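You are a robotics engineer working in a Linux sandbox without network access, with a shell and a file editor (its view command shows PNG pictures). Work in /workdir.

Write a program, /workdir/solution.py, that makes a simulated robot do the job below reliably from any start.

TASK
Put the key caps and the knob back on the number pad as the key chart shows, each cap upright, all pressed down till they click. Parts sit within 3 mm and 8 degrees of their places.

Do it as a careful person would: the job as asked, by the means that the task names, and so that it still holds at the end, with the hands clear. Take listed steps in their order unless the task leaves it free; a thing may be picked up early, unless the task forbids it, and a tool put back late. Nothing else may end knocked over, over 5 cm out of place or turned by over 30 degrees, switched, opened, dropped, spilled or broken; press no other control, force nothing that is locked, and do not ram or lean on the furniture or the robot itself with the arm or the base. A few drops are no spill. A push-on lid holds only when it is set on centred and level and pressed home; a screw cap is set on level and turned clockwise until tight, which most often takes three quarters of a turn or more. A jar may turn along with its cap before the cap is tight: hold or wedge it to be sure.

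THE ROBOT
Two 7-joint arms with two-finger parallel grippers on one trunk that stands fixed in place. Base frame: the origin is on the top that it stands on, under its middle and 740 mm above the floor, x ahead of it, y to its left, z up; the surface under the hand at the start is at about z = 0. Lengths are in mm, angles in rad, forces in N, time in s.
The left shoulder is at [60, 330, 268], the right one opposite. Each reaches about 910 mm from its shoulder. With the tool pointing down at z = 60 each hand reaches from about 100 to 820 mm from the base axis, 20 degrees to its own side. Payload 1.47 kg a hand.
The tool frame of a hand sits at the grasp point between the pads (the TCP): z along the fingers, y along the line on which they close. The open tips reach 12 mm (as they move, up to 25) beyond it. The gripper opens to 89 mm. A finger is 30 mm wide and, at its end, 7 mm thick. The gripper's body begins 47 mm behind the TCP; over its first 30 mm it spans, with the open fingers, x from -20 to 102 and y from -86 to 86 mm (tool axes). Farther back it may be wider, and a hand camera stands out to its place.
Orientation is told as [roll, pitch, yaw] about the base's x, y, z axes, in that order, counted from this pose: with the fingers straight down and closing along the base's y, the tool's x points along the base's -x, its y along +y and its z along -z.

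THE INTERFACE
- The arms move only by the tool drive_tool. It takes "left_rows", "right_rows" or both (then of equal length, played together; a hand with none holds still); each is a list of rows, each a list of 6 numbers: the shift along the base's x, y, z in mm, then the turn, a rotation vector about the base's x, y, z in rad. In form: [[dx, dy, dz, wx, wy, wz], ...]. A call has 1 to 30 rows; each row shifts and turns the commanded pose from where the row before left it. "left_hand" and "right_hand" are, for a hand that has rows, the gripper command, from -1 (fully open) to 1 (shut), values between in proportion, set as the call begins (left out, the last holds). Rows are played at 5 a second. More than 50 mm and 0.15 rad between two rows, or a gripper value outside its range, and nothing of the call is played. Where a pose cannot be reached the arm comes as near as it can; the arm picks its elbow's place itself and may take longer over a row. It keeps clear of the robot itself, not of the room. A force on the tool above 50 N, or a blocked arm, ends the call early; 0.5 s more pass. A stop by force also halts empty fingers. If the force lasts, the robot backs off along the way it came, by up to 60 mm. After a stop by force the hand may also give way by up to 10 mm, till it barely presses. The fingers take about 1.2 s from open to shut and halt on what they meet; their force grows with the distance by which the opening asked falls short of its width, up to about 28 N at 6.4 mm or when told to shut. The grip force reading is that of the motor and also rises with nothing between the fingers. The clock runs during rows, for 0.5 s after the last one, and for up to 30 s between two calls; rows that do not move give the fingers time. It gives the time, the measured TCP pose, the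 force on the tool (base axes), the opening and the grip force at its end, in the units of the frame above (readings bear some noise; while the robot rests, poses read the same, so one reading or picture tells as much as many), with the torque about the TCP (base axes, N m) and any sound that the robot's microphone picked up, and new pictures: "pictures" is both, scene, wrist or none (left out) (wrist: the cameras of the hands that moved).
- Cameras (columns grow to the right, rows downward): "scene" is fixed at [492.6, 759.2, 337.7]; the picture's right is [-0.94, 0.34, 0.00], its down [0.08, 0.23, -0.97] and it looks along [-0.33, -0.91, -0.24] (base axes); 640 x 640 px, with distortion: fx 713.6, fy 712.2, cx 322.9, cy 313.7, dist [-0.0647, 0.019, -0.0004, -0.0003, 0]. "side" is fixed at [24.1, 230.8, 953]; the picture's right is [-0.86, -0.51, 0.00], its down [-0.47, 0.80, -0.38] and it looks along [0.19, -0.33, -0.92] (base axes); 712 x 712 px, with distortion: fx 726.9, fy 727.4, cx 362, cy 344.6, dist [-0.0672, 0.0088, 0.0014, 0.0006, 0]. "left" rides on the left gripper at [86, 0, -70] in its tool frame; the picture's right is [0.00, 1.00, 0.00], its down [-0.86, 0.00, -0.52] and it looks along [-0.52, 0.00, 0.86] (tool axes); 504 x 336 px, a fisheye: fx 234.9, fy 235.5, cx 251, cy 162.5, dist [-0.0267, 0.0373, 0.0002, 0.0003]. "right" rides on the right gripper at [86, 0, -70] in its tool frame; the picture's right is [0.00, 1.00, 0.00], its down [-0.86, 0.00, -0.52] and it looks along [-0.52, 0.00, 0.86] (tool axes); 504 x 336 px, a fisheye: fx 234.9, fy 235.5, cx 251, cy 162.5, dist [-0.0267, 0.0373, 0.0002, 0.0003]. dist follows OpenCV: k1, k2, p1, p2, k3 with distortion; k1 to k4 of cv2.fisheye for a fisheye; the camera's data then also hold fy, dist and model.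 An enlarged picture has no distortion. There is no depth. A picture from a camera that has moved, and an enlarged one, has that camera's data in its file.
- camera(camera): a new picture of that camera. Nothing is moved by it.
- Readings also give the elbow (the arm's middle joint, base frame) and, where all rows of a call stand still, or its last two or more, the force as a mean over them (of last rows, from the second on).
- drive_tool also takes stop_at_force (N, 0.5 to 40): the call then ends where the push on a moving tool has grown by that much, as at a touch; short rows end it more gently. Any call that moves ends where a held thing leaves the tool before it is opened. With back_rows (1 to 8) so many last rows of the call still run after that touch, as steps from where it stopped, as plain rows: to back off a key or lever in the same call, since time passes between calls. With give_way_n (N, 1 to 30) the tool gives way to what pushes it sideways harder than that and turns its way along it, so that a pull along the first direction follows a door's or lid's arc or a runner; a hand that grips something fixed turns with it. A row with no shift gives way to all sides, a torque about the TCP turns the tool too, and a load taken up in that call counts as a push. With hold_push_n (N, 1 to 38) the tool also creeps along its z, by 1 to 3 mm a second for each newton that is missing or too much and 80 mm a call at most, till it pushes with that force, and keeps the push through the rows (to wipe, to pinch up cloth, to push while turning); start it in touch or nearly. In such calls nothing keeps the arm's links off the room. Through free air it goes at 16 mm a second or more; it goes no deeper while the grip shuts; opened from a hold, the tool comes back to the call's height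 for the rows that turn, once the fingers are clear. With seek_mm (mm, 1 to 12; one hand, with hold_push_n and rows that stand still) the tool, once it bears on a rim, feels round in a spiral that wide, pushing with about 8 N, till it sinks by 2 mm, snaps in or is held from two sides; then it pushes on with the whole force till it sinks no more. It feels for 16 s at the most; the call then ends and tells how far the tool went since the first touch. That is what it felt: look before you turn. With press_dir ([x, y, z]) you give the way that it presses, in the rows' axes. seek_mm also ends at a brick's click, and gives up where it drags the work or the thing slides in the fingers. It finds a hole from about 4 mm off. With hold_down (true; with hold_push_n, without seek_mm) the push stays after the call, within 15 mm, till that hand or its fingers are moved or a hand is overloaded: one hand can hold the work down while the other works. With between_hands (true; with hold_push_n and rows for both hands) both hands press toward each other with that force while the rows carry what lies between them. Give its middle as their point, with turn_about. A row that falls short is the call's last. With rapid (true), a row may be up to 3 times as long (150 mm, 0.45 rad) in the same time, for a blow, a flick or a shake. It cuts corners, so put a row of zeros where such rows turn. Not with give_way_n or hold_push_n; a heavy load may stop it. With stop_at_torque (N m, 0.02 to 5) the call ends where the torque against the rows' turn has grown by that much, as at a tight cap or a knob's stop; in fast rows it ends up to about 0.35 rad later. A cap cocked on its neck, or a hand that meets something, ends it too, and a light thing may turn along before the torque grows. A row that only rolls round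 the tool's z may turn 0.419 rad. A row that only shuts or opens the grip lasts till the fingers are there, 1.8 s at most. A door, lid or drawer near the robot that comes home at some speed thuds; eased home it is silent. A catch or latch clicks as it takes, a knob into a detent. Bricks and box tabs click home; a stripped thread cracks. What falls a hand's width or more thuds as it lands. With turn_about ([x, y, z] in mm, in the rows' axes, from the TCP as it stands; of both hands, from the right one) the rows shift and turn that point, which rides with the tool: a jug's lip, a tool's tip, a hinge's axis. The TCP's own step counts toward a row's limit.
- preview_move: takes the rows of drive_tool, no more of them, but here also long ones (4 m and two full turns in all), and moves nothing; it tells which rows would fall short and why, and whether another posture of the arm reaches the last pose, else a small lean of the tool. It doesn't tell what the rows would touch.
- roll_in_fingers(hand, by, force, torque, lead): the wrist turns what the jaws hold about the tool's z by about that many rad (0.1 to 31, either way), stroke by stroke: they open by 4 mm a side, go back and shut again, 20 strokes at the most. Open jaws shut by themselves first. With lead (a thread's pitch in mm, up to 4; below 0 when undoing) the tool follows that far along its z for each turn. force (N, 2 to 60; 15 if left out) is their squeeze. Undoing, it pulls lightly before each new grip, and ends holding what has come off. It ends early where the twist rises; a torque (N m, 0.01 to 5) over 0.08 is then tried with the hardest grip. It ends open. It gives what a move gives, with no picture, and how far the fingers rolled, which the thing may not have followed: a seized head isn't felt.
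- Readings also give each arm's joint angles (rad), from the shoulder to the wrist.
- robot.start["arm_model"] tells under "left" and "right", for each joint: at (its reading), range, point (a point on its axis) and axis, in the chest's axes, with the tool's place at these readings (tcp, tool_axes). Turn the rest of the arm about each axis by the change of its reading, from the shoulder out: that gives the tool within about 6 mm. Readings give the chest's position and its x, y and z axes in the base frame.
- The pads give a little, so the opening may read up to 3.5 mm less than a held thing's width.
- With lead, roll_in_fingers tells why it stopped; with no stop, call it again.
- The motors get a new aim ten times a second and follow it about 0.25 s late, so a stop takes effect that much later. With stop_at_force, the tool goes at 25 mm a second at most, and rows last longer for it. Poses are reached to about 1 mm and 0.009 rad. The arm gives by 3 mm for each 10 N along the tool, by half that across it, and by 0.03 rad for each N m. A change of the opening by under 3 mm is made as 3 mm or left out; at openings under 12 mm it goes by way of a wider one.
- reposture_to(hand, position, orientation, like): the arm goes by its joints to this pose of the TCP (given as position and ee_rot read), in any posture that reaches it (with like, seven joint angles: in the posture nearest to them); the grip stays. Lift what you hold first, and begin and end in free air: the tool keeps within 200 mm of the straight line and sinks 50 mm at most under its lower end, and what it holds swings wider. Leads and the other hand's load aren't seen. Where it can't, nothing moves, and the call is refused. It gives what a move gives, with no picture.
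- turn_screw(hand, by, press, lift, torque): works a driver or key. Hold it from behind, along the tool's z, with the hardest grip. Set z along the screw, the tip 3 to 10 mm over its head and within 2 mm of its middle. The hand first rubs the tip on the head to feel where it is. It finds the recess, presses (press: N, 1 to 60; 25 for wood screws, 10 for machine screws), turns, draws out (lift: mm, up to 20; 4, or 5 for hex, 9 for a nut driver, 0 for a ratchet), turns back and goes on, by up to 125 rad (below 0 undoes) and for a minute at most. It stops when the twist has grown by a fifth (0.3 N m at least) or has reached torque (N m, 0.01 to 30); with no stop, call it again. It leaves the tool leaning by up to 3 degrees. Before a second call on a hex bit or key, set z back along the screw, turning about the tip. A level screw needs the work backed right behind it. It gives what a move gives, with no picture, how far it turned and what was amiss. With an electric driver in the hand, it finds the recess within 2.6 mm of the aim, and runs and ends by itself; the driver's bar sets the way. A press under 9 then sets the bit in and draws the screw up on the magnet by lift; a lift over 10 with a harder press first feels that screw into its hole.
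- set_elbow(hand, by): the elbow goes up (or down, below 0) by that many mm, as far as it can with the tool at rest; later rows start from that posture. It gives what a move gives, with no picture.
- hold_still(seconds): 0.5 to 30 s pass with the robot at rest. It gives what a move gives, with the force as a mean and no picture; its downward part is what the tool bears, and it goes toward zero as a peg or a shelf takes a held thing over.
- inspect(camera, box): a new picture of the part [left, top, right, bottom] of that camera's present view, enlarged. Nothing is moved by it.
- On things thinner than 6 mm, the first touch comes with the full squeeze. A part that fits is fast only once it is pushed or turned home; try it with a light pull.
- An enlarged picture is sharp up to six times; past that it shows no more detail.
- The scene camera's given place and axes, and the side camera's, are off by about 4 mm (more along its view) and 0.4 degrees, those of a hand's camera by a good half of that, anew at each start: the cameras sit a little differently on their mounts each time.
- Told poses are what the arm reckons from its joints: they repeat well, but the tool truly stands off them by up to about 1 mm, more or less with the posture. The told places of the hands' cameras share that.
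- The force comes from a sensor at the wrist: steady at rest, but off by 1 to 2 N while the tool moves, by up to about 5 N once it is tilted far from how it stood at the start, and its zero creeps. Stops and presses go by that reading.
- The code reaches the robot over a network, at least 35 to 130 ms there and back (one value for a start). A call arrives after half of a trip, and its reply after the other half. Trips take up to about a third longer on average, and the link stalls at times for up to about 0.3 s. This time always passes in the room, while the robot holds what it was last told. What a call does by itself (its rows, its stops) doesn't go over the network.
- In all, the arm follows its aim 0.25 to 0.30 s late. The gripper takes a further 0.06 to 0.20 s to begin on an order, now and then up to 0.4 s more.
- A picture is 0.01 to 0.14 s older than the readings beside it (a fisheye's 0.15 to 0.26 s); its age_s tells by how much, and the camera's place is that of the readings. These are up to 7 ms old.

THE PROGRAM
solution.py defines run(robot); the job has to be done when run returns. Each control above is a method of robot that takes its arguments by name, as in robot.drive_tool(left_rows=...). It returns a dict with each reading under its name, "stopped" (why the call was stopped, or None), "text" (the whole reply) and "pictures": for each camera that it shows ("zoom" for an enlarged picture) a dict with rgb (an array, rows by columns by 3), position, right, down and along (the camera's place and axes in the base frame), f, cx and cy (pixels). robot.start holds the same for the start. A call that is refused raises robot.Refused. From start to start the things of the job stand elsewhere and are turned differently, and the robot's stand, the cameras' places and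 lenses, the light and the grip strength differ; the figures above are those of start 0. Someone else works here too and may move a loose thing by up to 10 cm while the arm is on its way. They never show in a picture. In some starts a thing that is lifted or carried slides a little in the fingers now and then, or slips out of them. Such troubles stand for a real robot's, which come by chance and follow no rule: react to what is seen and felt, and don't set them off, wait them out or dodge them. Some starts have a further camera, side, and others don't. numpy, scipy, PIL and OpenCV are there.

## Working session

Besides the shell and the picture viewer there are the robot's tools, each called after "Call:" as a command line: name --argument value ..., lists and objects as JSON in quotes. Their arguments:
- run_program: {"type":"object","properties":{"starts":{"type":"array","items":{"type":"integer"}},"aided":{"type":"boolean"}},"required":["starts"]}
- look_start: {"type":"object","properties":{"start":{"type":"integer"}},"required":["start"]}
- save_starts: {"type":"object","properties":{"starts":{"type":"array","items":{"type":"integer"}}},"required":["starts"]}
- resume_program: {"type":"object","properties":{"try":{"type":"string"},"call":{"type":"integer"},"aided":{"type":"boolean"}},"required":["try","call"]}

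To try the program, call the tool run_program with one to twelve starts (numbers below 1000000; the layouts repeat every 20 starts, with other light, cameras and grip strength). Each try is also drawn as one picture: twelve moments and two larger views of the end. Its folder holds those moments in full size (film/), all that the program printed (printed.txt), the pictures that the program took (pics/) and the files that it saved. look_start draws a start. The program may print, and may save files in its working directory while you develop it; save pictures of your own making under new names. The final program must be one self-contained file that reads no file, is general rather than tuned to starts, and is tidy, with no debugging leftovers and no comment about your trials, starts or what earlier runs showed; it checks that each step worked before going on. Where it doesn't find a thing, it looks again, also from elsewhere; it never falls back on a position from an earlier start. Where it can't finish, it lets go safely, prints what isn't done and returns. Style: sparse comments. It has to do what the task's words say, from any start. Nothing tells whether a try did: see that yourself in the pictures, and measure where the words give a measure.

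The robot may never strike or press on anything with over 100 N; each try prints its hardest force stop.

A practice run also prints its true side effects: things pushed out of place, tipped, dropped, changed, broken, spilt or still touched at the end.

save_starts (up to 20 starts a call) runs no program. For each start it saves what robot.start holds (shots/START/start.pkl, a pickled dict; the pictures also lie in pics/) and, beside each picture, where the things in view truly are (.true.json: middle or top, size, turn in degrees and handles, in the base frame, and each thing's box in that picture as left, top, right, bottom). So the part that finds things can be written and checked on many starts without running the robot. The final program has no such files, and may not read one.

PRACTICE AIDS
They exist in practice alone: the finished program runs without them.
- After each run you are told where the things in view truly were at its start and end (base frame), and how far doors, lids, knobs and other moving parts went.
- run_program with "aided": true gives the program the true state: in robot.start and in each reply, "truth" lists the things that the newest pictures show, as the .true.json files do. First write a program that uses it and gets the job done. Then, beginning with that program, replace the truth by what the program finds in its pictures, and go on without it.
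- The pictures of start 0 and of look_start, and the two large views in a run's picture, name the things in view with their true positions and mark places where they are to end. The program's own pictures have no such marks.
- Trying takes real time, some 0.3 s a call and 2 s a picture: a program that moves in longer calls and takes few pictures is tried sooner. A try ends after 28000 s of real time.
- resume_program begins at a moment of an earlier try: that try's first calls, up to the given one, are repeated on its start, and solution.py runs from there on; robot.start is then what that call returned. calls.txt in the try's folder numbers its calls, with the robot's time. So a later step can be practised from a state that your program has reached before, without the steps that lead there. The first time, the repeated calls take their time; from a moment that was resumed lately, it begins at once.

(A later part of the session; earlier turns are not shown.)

```bash
cd /workdir && ls && wc -l src/*.py solution.py && cat src/a_head.py src/b_vision.py
```

```text
base_explore.py
brief.sh
build.py
build1.sh
devlib.py
droplib.py
drops.py
exp1.py
exp2.py
exp3.py
exp4.py
exp5.py
exp6.py
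exp7.py
exp8.py
exp_common.py
lib1.py
lib1g.py
mont.py
pics
runs
shots
show.py
solution.py
src
src_v1
start0
sub.py
tmp
tools_montage.py
   119 src/a_head.py
   362 src/b_vision.py
   262 src/c_arm.py
   418 src/d_scene.py
     6 src/dev.py
   388 src/e_job.py
  1578 solution.py
  3133 total
"""Puts the key caps and the knob back on the number pad. Lengths are in mm, angles in rad."""
import base64
import zlib
from collections import Counter, namedtuple
from contextlib import suppress
from itertools import product

import cv2
import numpy as np
from scipy.optimize import least_squares, linear_sum_assignment, minimize
from scipy.sparse.csgraph import dijkstra
from scipy.spatial.distance import cdist
from scipy.spatial.transform import Rotation

# A cap's or the pad's own axes: x to the right of the lettering, y toward its top.
PITCH = 19.2
USUAL_CELLS = {
    'Esc': (0, 3.156), 'Num': (0, 2), '/': (1, 2), 'x': (2, 2), '-': (3, 2),
    '7': (0, 1), '8': (1, 1), '9': (2, 1), '4': (0, 0), '5': (1, 0), '6': (2, 0),
    '1': (0, -1), '2': (1, -1), '3': (2, -1), 'Del': (2, -2),
    '+': (3, 0.5), 'Enter': (3, -1.5), '0': (0.5, -2), 'knob': (3, 3.156)}
USUAL = {n: np.array([(c - 1.5) * PITCH, r * PITCH, 0]) for n, (c, r) in USUAL_CELLS.items()}
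CAPS = [n for n in USUAL if n != 'knob']
TEAL = ('+', 'Enter', '0')
SIZE = {n: np.array([18., 18, 14]) for n in CAPS}
SIZE.update({'+': np.array([18, 37.2, 14]), 'Enter': np.array([18, 37.2, 14]),
             '0': np.array([37.2, 18, 14]), 'knob': np.array([16., 16, 18])})
PAD_SIZE, PAD_MIDDLE = np.array([96., 142]), np.array([0, 6.2, 0])
COLOUR = {n: 'yellow' if n == 'knob' else 'teal' if n in TEAL else 'cream' for n in USUAL}
TAPER = 1.7
PLATE_Z, HOUSING_Z, SEAT_Z, STEM_Z, STEM_TIP_Z, SHAFT_TIP_Z = 14, 17, 18.1, 19.8, 22.1, 29
CARD_LEFT, CARD_RIGHT, CARD_HIGH, CARD_LEAN = -109, 313, 300, 0.525
DIAGRAM_UP, DIAGRAM_SCALE = 137, 1.947

# The lettering of CAPS: 26 x 36 pixels each, 3 pixels a mm, 8 grey levels.
GLYPHS = """
@@GLYPHS@@
"""

CAMERA_AT = np.array([86., 0, -70])
CAMERA_AXES = np.array([[0, 1, 0], [-0.8548, 0, -0.519], [-0.519, 0, 0.8548]]).T
UP = np.array([0, 0, 1.])
RES = 6


# A part's pose; read says that its lettering was seen, so that the axes are its own.
Part = namedtuple('Part', 'axes middle read')


class Trouble(Exception):
    """A step didn't work out."""


class Fatal(Exception):
    """The job can't go on."""


def rotv(w):
    return Rotation.from_rotvec(w).as_matrix()


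def rotz(a):
    return rotv(np.multiply.outer(a, UP))


def rotvec(R):
    return Rotation.from_matrix(R).as_rotvec()


def heading(R):
    return np.arctan2(R[1, 0], R[0, 0])


def wrap(a):
    return (a + np.pi) % (2 * np.pi) - np.pi


def tool_axes(yaw, pitch=0.):
    return rotz(yaw) @ rotv(np.multiply.outer(pitch + np.pi, [0, 1, 0]))


def at_height(p, z):
    return np.array([p[0], p[1], z], float)


def grid(half_x, half_y, res):
    x, y = (np.arange(-round(h * res), round(h * res) + 1) / res for h in (half_x, half_y))
    u, v = np.meshgrid(x, -y)
    return np.stack([u, v, 0 * u], -1)


def box_points(middle, half, counts=(2, 2, 2)):
    steps = [np.linspace(m - h, m + h, n) for m, h, n in zip(middle, half, counts)]
    return np.stack(np.meshgrid(*steps), -1).reshape(-1, 3)


def box_distance(points, middle, half):
    d = abs(points - middle) - half
    return np.linalg.norm(np.maximum(d, 0), axis=-1) + np.minimum(d.max(-1), 0)


def blur(image, sigma):
    return cv2.GaussianBlur(np.ascontiguousarray(image, np.float32), (0, 0), sigma)


def swell(image, by):
    return cv2.dilate(image.astype(np.float32), cv2.getStructuringElement(cv2.MORPH_ELLIPSE, (2 * by + 1,) * 2))


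def look_up(image, pixels, mode=cv2.INTER_LINEAR):
    pixels = pixels.astype(np.float32)
    return cv2.remap(image, pixels[..., 0], pixels[..., 1], mode).astype(np.float32)


def unit_rows(a):
    a = a - a.mean(-1, keepdims=True)
    return a / (np.linalg.norm(a, axis=-1, keepdims=True) + 1e-6)


# ---------------------------------------------------------------- seeing

MAP = grid(400, 550, 1) + [300, 0, 14]


def cells(points):
    """The rows and the columns of points on the map."""
    return tuple(np.clip(np.round(d), 0, n - 1).astype(int) for d, n in zip(
        (MAP[0, 0, 1] - points[..., 1], points[..., 0] - MAP[0, 0, 0]), MAP.shape))


class View:
    """A hand camera's picture; offset corrects the camera's place, in tool axes, and wood is the table's tint."""

    def __init__(self, picture, offset=np.zeros(3), wood=np.zeros(2)):
        self.rgb, self.wood = np.array(picture['rgb'], order='C'), wood
        self.R = np.array([picture['right'], picture['down'], picture['along']], float).T
        self.tool = self.R @ CAMERA_AXES.T
        self.eye = np.array(picture['position'], float) + self.tool @ offset
        self.focal = np.array([picture['f'], picture.get('fy', picture['f'])])
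        self.centre = np.array([picture['cx'], picture['cy']])
        self.fisheye = picture['dist'] if picture.get('model') == 'fisheye' else None

    def project(self, points):
        c = (np.asarray(points, float) - self.eye) @ self.R
        if self.fisheye is None:
            return c[..., :2] / np.maximum(c[..., 2:], 1e-3) * self.focal + self.centre
        r = np.linalg.norm(c[..., :2], axis=-1, keepdims=True) + 1e-9
        t = np.arctan2(r, c[..., 2:])
        t = t * (1 + sum(k * t ** (2 * i + 2) for i, k in enumerate(self.fisheye)))
        return c[..., :2] / r * t * self.focal + self.centre

    def sample(self, points):
        return look_up(self.rgb, self.project(points))

    def shows(self, points, margin=0):
        u = self.project(points)
        return np.all((u >= margin) & (u < np.array(self.rgb.shape[1::-1]) - 1 - margin), axis=-1)

    def before_fingers(self, points, slope=0.82):
        ray = (points - self.eye) @ self.tool
        return -ray[..., 0] < slope * ray[..., 2]

    def slide(self, points, z):
        """The points at height z on the lines of sight through points."""
        ray = points - self.eye
        return self.eye + ray * (z - self.eye[2]) / ray[..., 2:]

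    def tints(self, rgb):
        """The logarithms of red and of blue over green, less those of the table."""
        logs = np.log(rgb + 3)
        return np.moveaxis(logs[..., ::2] - logs[..., 1:2] - self.wood, -1, 0)

    def colours(self, rgb, ground=255):
        """Where rgb has each of the parts' colours; ground is the blue of the background."""
        red, blue = self.tints(rgb)
        return {'teal': red < -0.55, 'yellow': (blue < -0.5) & (red > -0.35),
                'cream': (rgb[..., 2] > 1.5 * ground + 4) & (red > -0.45) & (blue > -0.2)}


def table_tint(view):
    points = grid(140, 300, 0.2) + [250, 0, 0]
    return np.median(view.tints(view.sample(points))[:, view.shows(points, 5) & view.before_fingers(points)], axis=1)


def find_wall(view):
    """The y at which the table ends on the robot's right."""
    points = grid(80, 140, 0.5) + [380, -610, 0]
    red, blue = view.tints(view.sample(points))
    return points[np.argmax(np.r_[np.median(red - blue, axis=1)[:-1] < -0.2, True]), 0, 1]


TURNS = np.radians(np.arange(0, 360, 10))
SHAPE_MATCH = 0.54
FACE = grid(9, 9, RES)
LEGEND = (abs(FACE[..., 0]) <= 6) & (abs(FACE[..., 1]) <= 6.2)


def make_templates():
    raw = zlib.decompress(base64.b85decode(''.join(GLYPHS.split())))
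    glyphs = np.frombuffer(raw, np.uint8).reshape(len(CAPS), 26, 36).astype(np.float32) / 7
    u, v = FACE[..., 0].astype(np.float32), FACE[..., 1].astype(np.float32)
    bar = np.clip((4.2 - abs(u)) * RES + 0.5, 0, 1) * np.clip((0.63 - abs(v + 4.76)) * RES + 0.5, 0, 1)
    return {n: cv2.remap(g, u * 3 + 17.5, (5.5 - v) * 3, cv2.INTER_CUBIC)
            + blur(bar, 0.6) * (1 if n in TEAL else 0.87) for n, g in zip(CAPS, glyphs)}


TEMPLATE = make_templates()
COARSE = {n: unit_rows(blur(t, 3)[18:-18:3, 18:-18:3].ravel()) for n, t in TEMPLATE.items()}


def ink(rgb, teal, res):
    """Contrast of thin strokes against the face that they are printed on."""
    disc = cv2.getStructuringElement(cv2.MORPH_ELLIPSE, (int(3.6 * res) | 1,) * 2)
    grey = rgb @ np.float32([0.35, 0.55, 0.1]) if teal else rgb[..., 1]
    face = cv2.morphologyEx(blur(grey, 0.25 * res), cv2.MORPH_OPEN if teal else cv2.MORPH_CLOSE, disc)
    return (grey - face if teal else face - grey) / (face + 4)


def search_legend(view, names, R, t, reach, turns=(0.,)):
    """For each name (all of one colour) the best (score, name, axes, place), best first."""
    half = 8 + 1.42 * (6 + reach)
    image = blur(ink(view.sample(grid(half, half, 4) @ R.T + t), names[0] in TEAL, 4), 1.4)
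    patch, shifts = grid(6 + reach, 6 + reach, 2), grid(reach, reach, 2).reshape(-1, 3)
    templates = np.array([COARSE[n] for n in names]).T
    scores = []
    for a in turns:
        turned = look_up(image, patch @ rotz(a).T * [4, -4, 0] + len(image) // 2)
        windows = np.lib.stride_tricks.sliding_window_view(turned, (25, 25)).reshape(-1, 625)
        scores.append(unit_rows(windows) @ templates)
    scores = np.array(scores)
    found = []
    for i, name in enumerate(names):
        a, s = np.unravel_index(np.argmax(scores[..., i]), scores.shape[:2])
        axes = R @ rotz(turns[a])
        found.append((scores[a, s, i], name, axes, t + axes @ shifts[s]))
    return sorted(found, key=lambda f: -f[0])


def fit_legend(view, name, R, t, tilt=1e-4, rise=1e-3):
    """Refines the pose of a cap's top; tilt and rise say how far it may leave its plane."""
    points, moved, score = FACE[LEGEND], np.zeros(6), 0.
    prior = np.array([3, 3, rise, tilt, tilt, 0.2]) ** -2.
    for sigma in (0.7, 0.5, 0.3, 0.3, 0.25, 0.25):
        image = blur(ink(view.sample(FACE @ R.T + t), name in TEAL, RES), sigma * RES)
        model = blur(TEMPLATE[name], sigma * RES)
        seen, wanted = unit_rows(image[LEGEND]), unit_rows(model[LEGEND])
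        score = seen @ wanted
        if score < 0.2:
            break
        mean = (image / image[LEGEND].std() + model / model[LEGEND].std()) / (2 * len(points) ** 0.5)
        down, right = (g[LEGEND] for g in np.gradient(mean, 1 / RES))
        ray = points - (view.eye - t) @ R
        slope = np.stack([right, -down, (down * ray[:, 1] - right * ray[:, 0]) / ray[:, 2]], 1)
        J = np.c_[slope, np.cross(points, slope)]
        J -= J.mean(0) + np.outer(wanted, wanted @ J)
        miss = wanted - seen
        weight = len(points) / ((3 * np.linalg.norm(miss) + 0.06) * sigma * RES) ** 2
        step = np.linalg.solve(J.T @ J * weight + np.diag(prior), J.T @ miss * weight - prior * moved)
        moved += step
        R, t = R @ rotv(step[3:]), t + R @ step[:3]
    return score, name, R, t


def read_cap(view, teal, R, t, reach, turns=(0.,)):
    """(score, name, axes, place) of the legend that fits best near t."""
    names = [n for n in CAPS if (n in TEAL) == teal]
    rough = search_legend(view, names, R, t, reach, turns)
    fits = [fit_legend(view, *f[1:]) for f in rough[:4] if f[0] > max(0.5, rough[0][0] - 0.15)]
    return max(fits, key=lambda f: f[0], default=(0., None, R, t))


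def blobs(mask, points, res):
    """(area, middle) of each patch of the mask."""
    count, labels = cv2.connectedComponents(mask.astype(np.uint8))
    sizes = np.bincount(labels.ravel()) / res ** 2
    return [(sizes[k], points[labels == k].mean(0)) for k in range(1, count) if sizes[k] > 5]


def find_knob(view, top, reach):
    """The middle of an upright knob's top near top, mostly from its side, since the top may glare."""
    points, local = grid(reach + 28, reach + 28, 3) + top, grid(28, 28, 3)
    yellow = view.colours(blur(view.sample(points), 1.5))['yellow']
    rings = top - np.linspace(0, SIZE['knob'][2], 9)[:, None] * UP
    outside = [np.linalg.norm(view.slide(local + top, ring[2]) - ring, axis=-1) - SIZE['knob'][0] / 2 for ring in rings]
    body, rim = (np.min(outside, 0) < 0) * (0.3 + (outside[0] > 0)), abs(np.min(outside, 0) - 2) < 2
    scores = cv2.matchTemplate(np.float32(yellow), np.float32(body / body.sum() - rim / rim.sum()), cv2.TM_CCORR)
    seen = grid(reach, reach, 3).reshape(-1, 3)[np.argmax(scores)]
    log('  knob', scores.max(), seen)  #D
    return top + seen if scores.max() > 0.45 and abs(seen).max() < reach else None


def scan_table(view, points, shown):
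    """Which of the points, 1 mm apart, aren't bare table, and the (colour, place) of what may be parts."""
    rgb = view.sample(points)
    rgb[~shown] = np.median(rgb[shown], axis=0)
    rgb = blur(rgb, 0.7)
    masks = view.colours(rgb, cv2.medianBlur(rgb[..., 2].astype(np.uint8), 57))
    red, blue = view.tints(rgb)
    foreign = np.any([red - blue < -0.32, red > 0.35, *masks.values()], axis=0)
    seeds = []
    for colour, size in (('cream', 13), ('teal', 19), ('yellow', 13)):
        mask = cv2.morphologyEx(masks[colour].astype(np.uint8), cv2.MORPH_CLOSE, np.ones((size // 6 * 2 + 1,) * 2))
        labels = cv2.connectedComponents(mask)[1]
        density = blur(mask * (np.bincount(labels.ravel()) < 7 * size ** 2)[labels], 0.35 * size)
        while density.max() > 0.5:
            seeds.append((colour, points.reshape(-1, 3)[np.argmax(density)]))
            density[np.linalg.norm(points - seeds[-1][1], axis=-1) < size] = 0
    return foreign, seeds


def surface_points(name):
    """Points on a part's blank faces and on its edges, each with the normals of the faces that meet there."""
    half = SIZE[name] / 2
    if name == 'knob':
        ring, steps = rotz(np.arange(10) * np.pi / 5)[:, :, 0], (0.5,)
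        foot, top, socket, blank = ring * half, ring * half, ring * 3.5, ring * 3.5
    else:
        ring, steps = np.array([[1, 1, 0], [-1, 1, 0], [-1, -1, 0], [1, -1, 0]]), (0.14, 0.5, 0.86)
        foot, top, socket, blank = ring * half, ring * (half - TAPER), ring * 2.9, ring * (half - 3.3)
    foot, top, socket, blank = foot - half * UP, top + half * UP, socket - half * UP, blank + half * UP
    sides = np.cross(np.roll(foot, -1, 0) - foot, top - foot)
    sides /= np.linalg.norm(sides, axis=1, keepdims=True)
    faces, edges = [], []
    for k, side in enumerate(sides):
        for s in steps:
            a, b, c = (p[k] + s * (p[(k + 1) % len(p)] - p[k]) for p in (foot, top, socket))
            faces += [(a + h * (b - a), side, side) for h in (0.14, 0.5, 0.86)]
            faces += [(a + 0.3 * (c - a), -UP, -UP), (blank[k], UP, UP)]
            edges += [(a, side, -UP), (b, side, UP), (c, -UP, -UP)]
            if name != 'knob':
                edges.append((foot[k] + s * (top[k] - foot[k]), side, sides[k - 1]))
    return np.array(faces + edges), len(faces)


def fit_shape(views, name, middle, reach, height_at, count=3000):
    """The (score, axes, middle) of a part that lies any way up within reach, by breeding random poses."""
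    points, blanks = surface_points(name)
    rng, evidence = np.random.default_rng(0), []
    for view in views:
        res = view.focal[0] / np.linalg.norm(view.eye - middle)
        rgb = blur(view.rgb, 0.25 * res)
        slope = np.hypot(*np.gradient(np.log(rgb.mean(-1) + 6))) * res
        edge = slope ** 2 / (slope ** 2 + 0.15 ** 2)
        match = view.colours(rgb, np.percentile(rgb[..., 2], 30))[COLOUR[name]]
        evidence.append((view, res, match * (1 if name == 'knob' else 1 - edge), edge))
    t = middle + rng.uniform(-1, 1, (count // 10, 200, 3)) * reach
    score = sum(look_up(blur(face, 3 * res), view.project(t)) for view, res, face, _ in evidence)
    t = t.reshape(-1, 3)[np.argsort(-score * (t[..., 2] > height_at(t) + 3), axis=None)[:count]]
    R, quarters = rotv(rng.normal(size=(count, 3)) * 9), Rotation.create_group('O').as_matrix()
    for sigma in np.geomspace(2.2, 0.3, 14):
        p, *normals = (points[:, i] @ R.transpose(0, 2, 1) for i in range(3))
        p += t[:, None]
        sums = np.full((2, count, len(points)), 1e-6)
        for view, res, face, edge in evidence:
            ray = (view.eye - t)[..., None] / np.linalg.norm(view.eye - middle)
            # Faces that look up are the well lit ones.
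            weight = np.maximum(*(np.clip(4 * (n @ ray)[..., 0], 0, 1) * (0.2 + n[..., 2].clip(0)) for n in normals))
            u = view.project(p)
            sums[0] += weight * np.c_[look_up(blur(face, sigma * res), u[:, :blanks]),
                                      look_up(blur(edge, sigma * res), u[:, blanks:])]
            sums[1] += weight
        on_faces, on_edges = (np.divide(*part.sum(2)) for part in np.split(sums, [blanks], 2))
        gaps = p[..., 2] - height_at(p)
        score = np.sqrt(on_faces * on_edges) - 0.1 * (-1.5 - gaps).clip(0).mean(1) - 0.02 * (gaps.min(1) - 3).clip(0)
        order = np.argsort(-score)
        best = score[order[0]], R[order[0]], t[order[0]]
        parents, size = order[(rng.random(count) ** 3 * count / 8).astype(int)], 1.4 * sigma * rng.random((count, 1))
        t = t[parents] + rng.normal(size=(count, 3)) * size
        R = rotv(rng.normal(size=(count, 3)) * size / 8) @ R[parents]
        R[::3] = R[::3] @ quarters[rng.integers(len(quarters), size=len(R[::3]))]
    return best


def find_outline(foreign):
    """The middle and the yaw, up to a half turn, of the patch on the map that is most like the pad."""
    image, points, best = blur(foreign, 1)[::2, ::2], grid(104, 104, 0.5), (-1,)
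    for yaw in np.arange(0, np.pi, 0.04):
        d = box_distance((points @ rotz(yaw))[..., :2], 0, PAD_SIZE / 2)
        inside, ring = d < 0, (d > 0) & (d < 12)
        scores = cv2.filter2D(image, -1, inside / inside.sum() - 0.5 * ring / ring.sum())
        if scores.max() > best[0]:
            best = scores.max(), MAP[::2, ::2].reshape(-1, 3)[np.argmax(scores)], yaw
    log('outline', *best)  #D
    return best[1:] if best[0] > 0.6 else None


def find_stem(view, t, reach):
    points = grid(reach + 5, reach + 5, 5) + t
    rgb = blur(view.sample(points), 1)
    red = rgb[..., 0] - rgb[..., 1:].max(-1) > 0.4 * (rgb[..., 0] + 10)
    stems = [m for area, m in blobs(red, points, 5) if 7 < area < 40 and np.linalg.norm(m - t) < reach]
    return min(stems, key=lambda m: np.linalg.norm(m - t), default=None)


def pad_marks(view, pad, places, seated, reach):
    """For the bare stems and seated caps in view: where each is on the pad, and the line of sight to it."""
    R, marks = rotz(pad[3]), {}
    for name in CAPS:
        local = places[name] + UP * (SEAT_Z + SIZE[name][2] if name in seated else STEM_Z)
        t = pad[:3] + R @ local
        if not view.shows(t, 20):
            continue
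        if name in seated:
            score, _, _, t = fit_legend(view, *search_legend(view, [name], R, t, reach)[0][1:])
            t = t if score > 0.86 else None
        else:
            t = find_stem(view, t, reach)
        if t is not None:
            marks[name] = local, t - view.eye
    return marks


def fit_pad(view, pad, marks, spread):
    """Fits the pad's [x, y, z, yaw], the last two within about spread; also names the marks that agree."""
    if not marks:
        return pad, []
    model, rays = (np.array(column) for column in zip(*marks.values()))

    def misses(v):
        d = model @ rotz(v[3]).T + v[:3] - view.eye
        return d[:, :2] - rays[:, :2] * d[:, 2:] / rays[:, 2:]

    guess = pad - np.r_[np.median(misses(pad), axis=0), 0, 0]
    fit = least_squares(lambda v: np.r_[misses(v).ravel(), 0.25 * (v - pad)[2:] / spread], guess,
                        loss='soft_l1', f_scale=0.3, x_scale=[1, 1, 1, 0.02]).x
    return fit, [n for n, e in zip(marks, misses(fit)) if np.linalg.norm(e) < 1.2]


def card_axes(yaw, lean=CARD_LEAN):
    return rotz(yaw) @ rotv([np.pi / 2 - lean, 0, 0])


def find_chart(view):
    """The key chart's (score, [x, y, yaw, lean, lift]); x, y is the point of its foot under the diagram."""
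    res = 0.2
    points = grid(110, 150, res) + [0, 150, 0]
    local = (points - [0, DIAGRAM_UP, 0]) / DIAGRAM_SCALE
    model = np.full(points.shape, 200, np.float32)
    model[np.all(abs(local - PAD_MIDDLE)[..., :2] < PAD_SIZE / 2, -1)] = 55, 60, 70
    for name, place in USUAL.items():
        colour = (200, 160, 25) if name == 'knob' else (30, 125, 120) if name in TEAL else (170, 160, 140)
        model[np.all(abs(local - place)[..., :2] < SIZE[name][:2] / 2 - 0.5, -1)] = colour
    model = blur(model, 0.7)

    def picture(v, where):
        return blur(view.sample((where + [0, v[4], 0]) @ card_axes(v[2], v[3]).T + [v[0], v[1], 0]), 0.7)

    def match(image):
        return cv2.matchTemplate(image, model, cv2.TM_CCOEFF_NORMED)[0]

    strip, best = grid(510, 150, res) + [0, 150, 0], (-1, None)
    for x in range(350, 680, 10):
        for yaw in np.arange(-0.5, 0.51, 0.1) - np.pi / 2:
            scores = match(picture([x, 0, yaw, CARD_LEAN, 0], strip))
            if scores.max() > best[0]:
                foot = np.array([x, 0, 0]) + rotz(yaw)[:, 0] * (np.argmax(scores) / res - 400)
                best = scores.max(), np.array([foot[0], foot[1], yaw, CARD_LEAN, 0])
    simplex = best[1] + np.r_[np.zeros((1, 5)), np.diag([5, 5, 0.05, 0.03, 3])]
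    fit = minimize(lambda v: -match(picture(v, points))[0] + (v[4] / 100) ** 2, best[1], method='Nelder-Mead',
                   options={'initial_simplex': simplex, 'maxfev': 300})
    return -fit.fun, fit.x


def diagram_points(chart, local):
    card = np.asarray(local) * DIAGRAM_SCALE + [0, DIAGRAM_UP + chart[4], 0]
    return card @ card_axes(chart[2], chart[3]).T + [chart[0], chart[1], 0]


def read_chart(view, chart):
    """The mean match, and the place on the pad that the chart gives each part."""
    scores = np.full((len(CAPS), len(CAPS)), -1.)
    for i, cell in enumerate(CAPS):
        alike = [n for n in CAPS if np.array_equal(SIZE[n], SIZE[cell])]
        for scale in (1.1, 1.2, 1.3):
            axes = card_axes(chart[2], chart[3]) * DIAGRAM_SCALE * scale
            for score, name, _, _ in search_legend(view, alike, axes, diagram_points(chart, USUAL[cell]), 2):
                scores[i, CAPS.index(name)] = max(score, scores[i, CAPS.index(name)])
    cells, caps = linear_sum_assignment(scores + 0.1 * np.eye(len(CAPS)), maximize=True)
    return scores[cells, caps].mean(), dict(USUAL, **{CAPS[n]: USUAL[CAPS[c]] for c, n in zip(cells, caps)})
```

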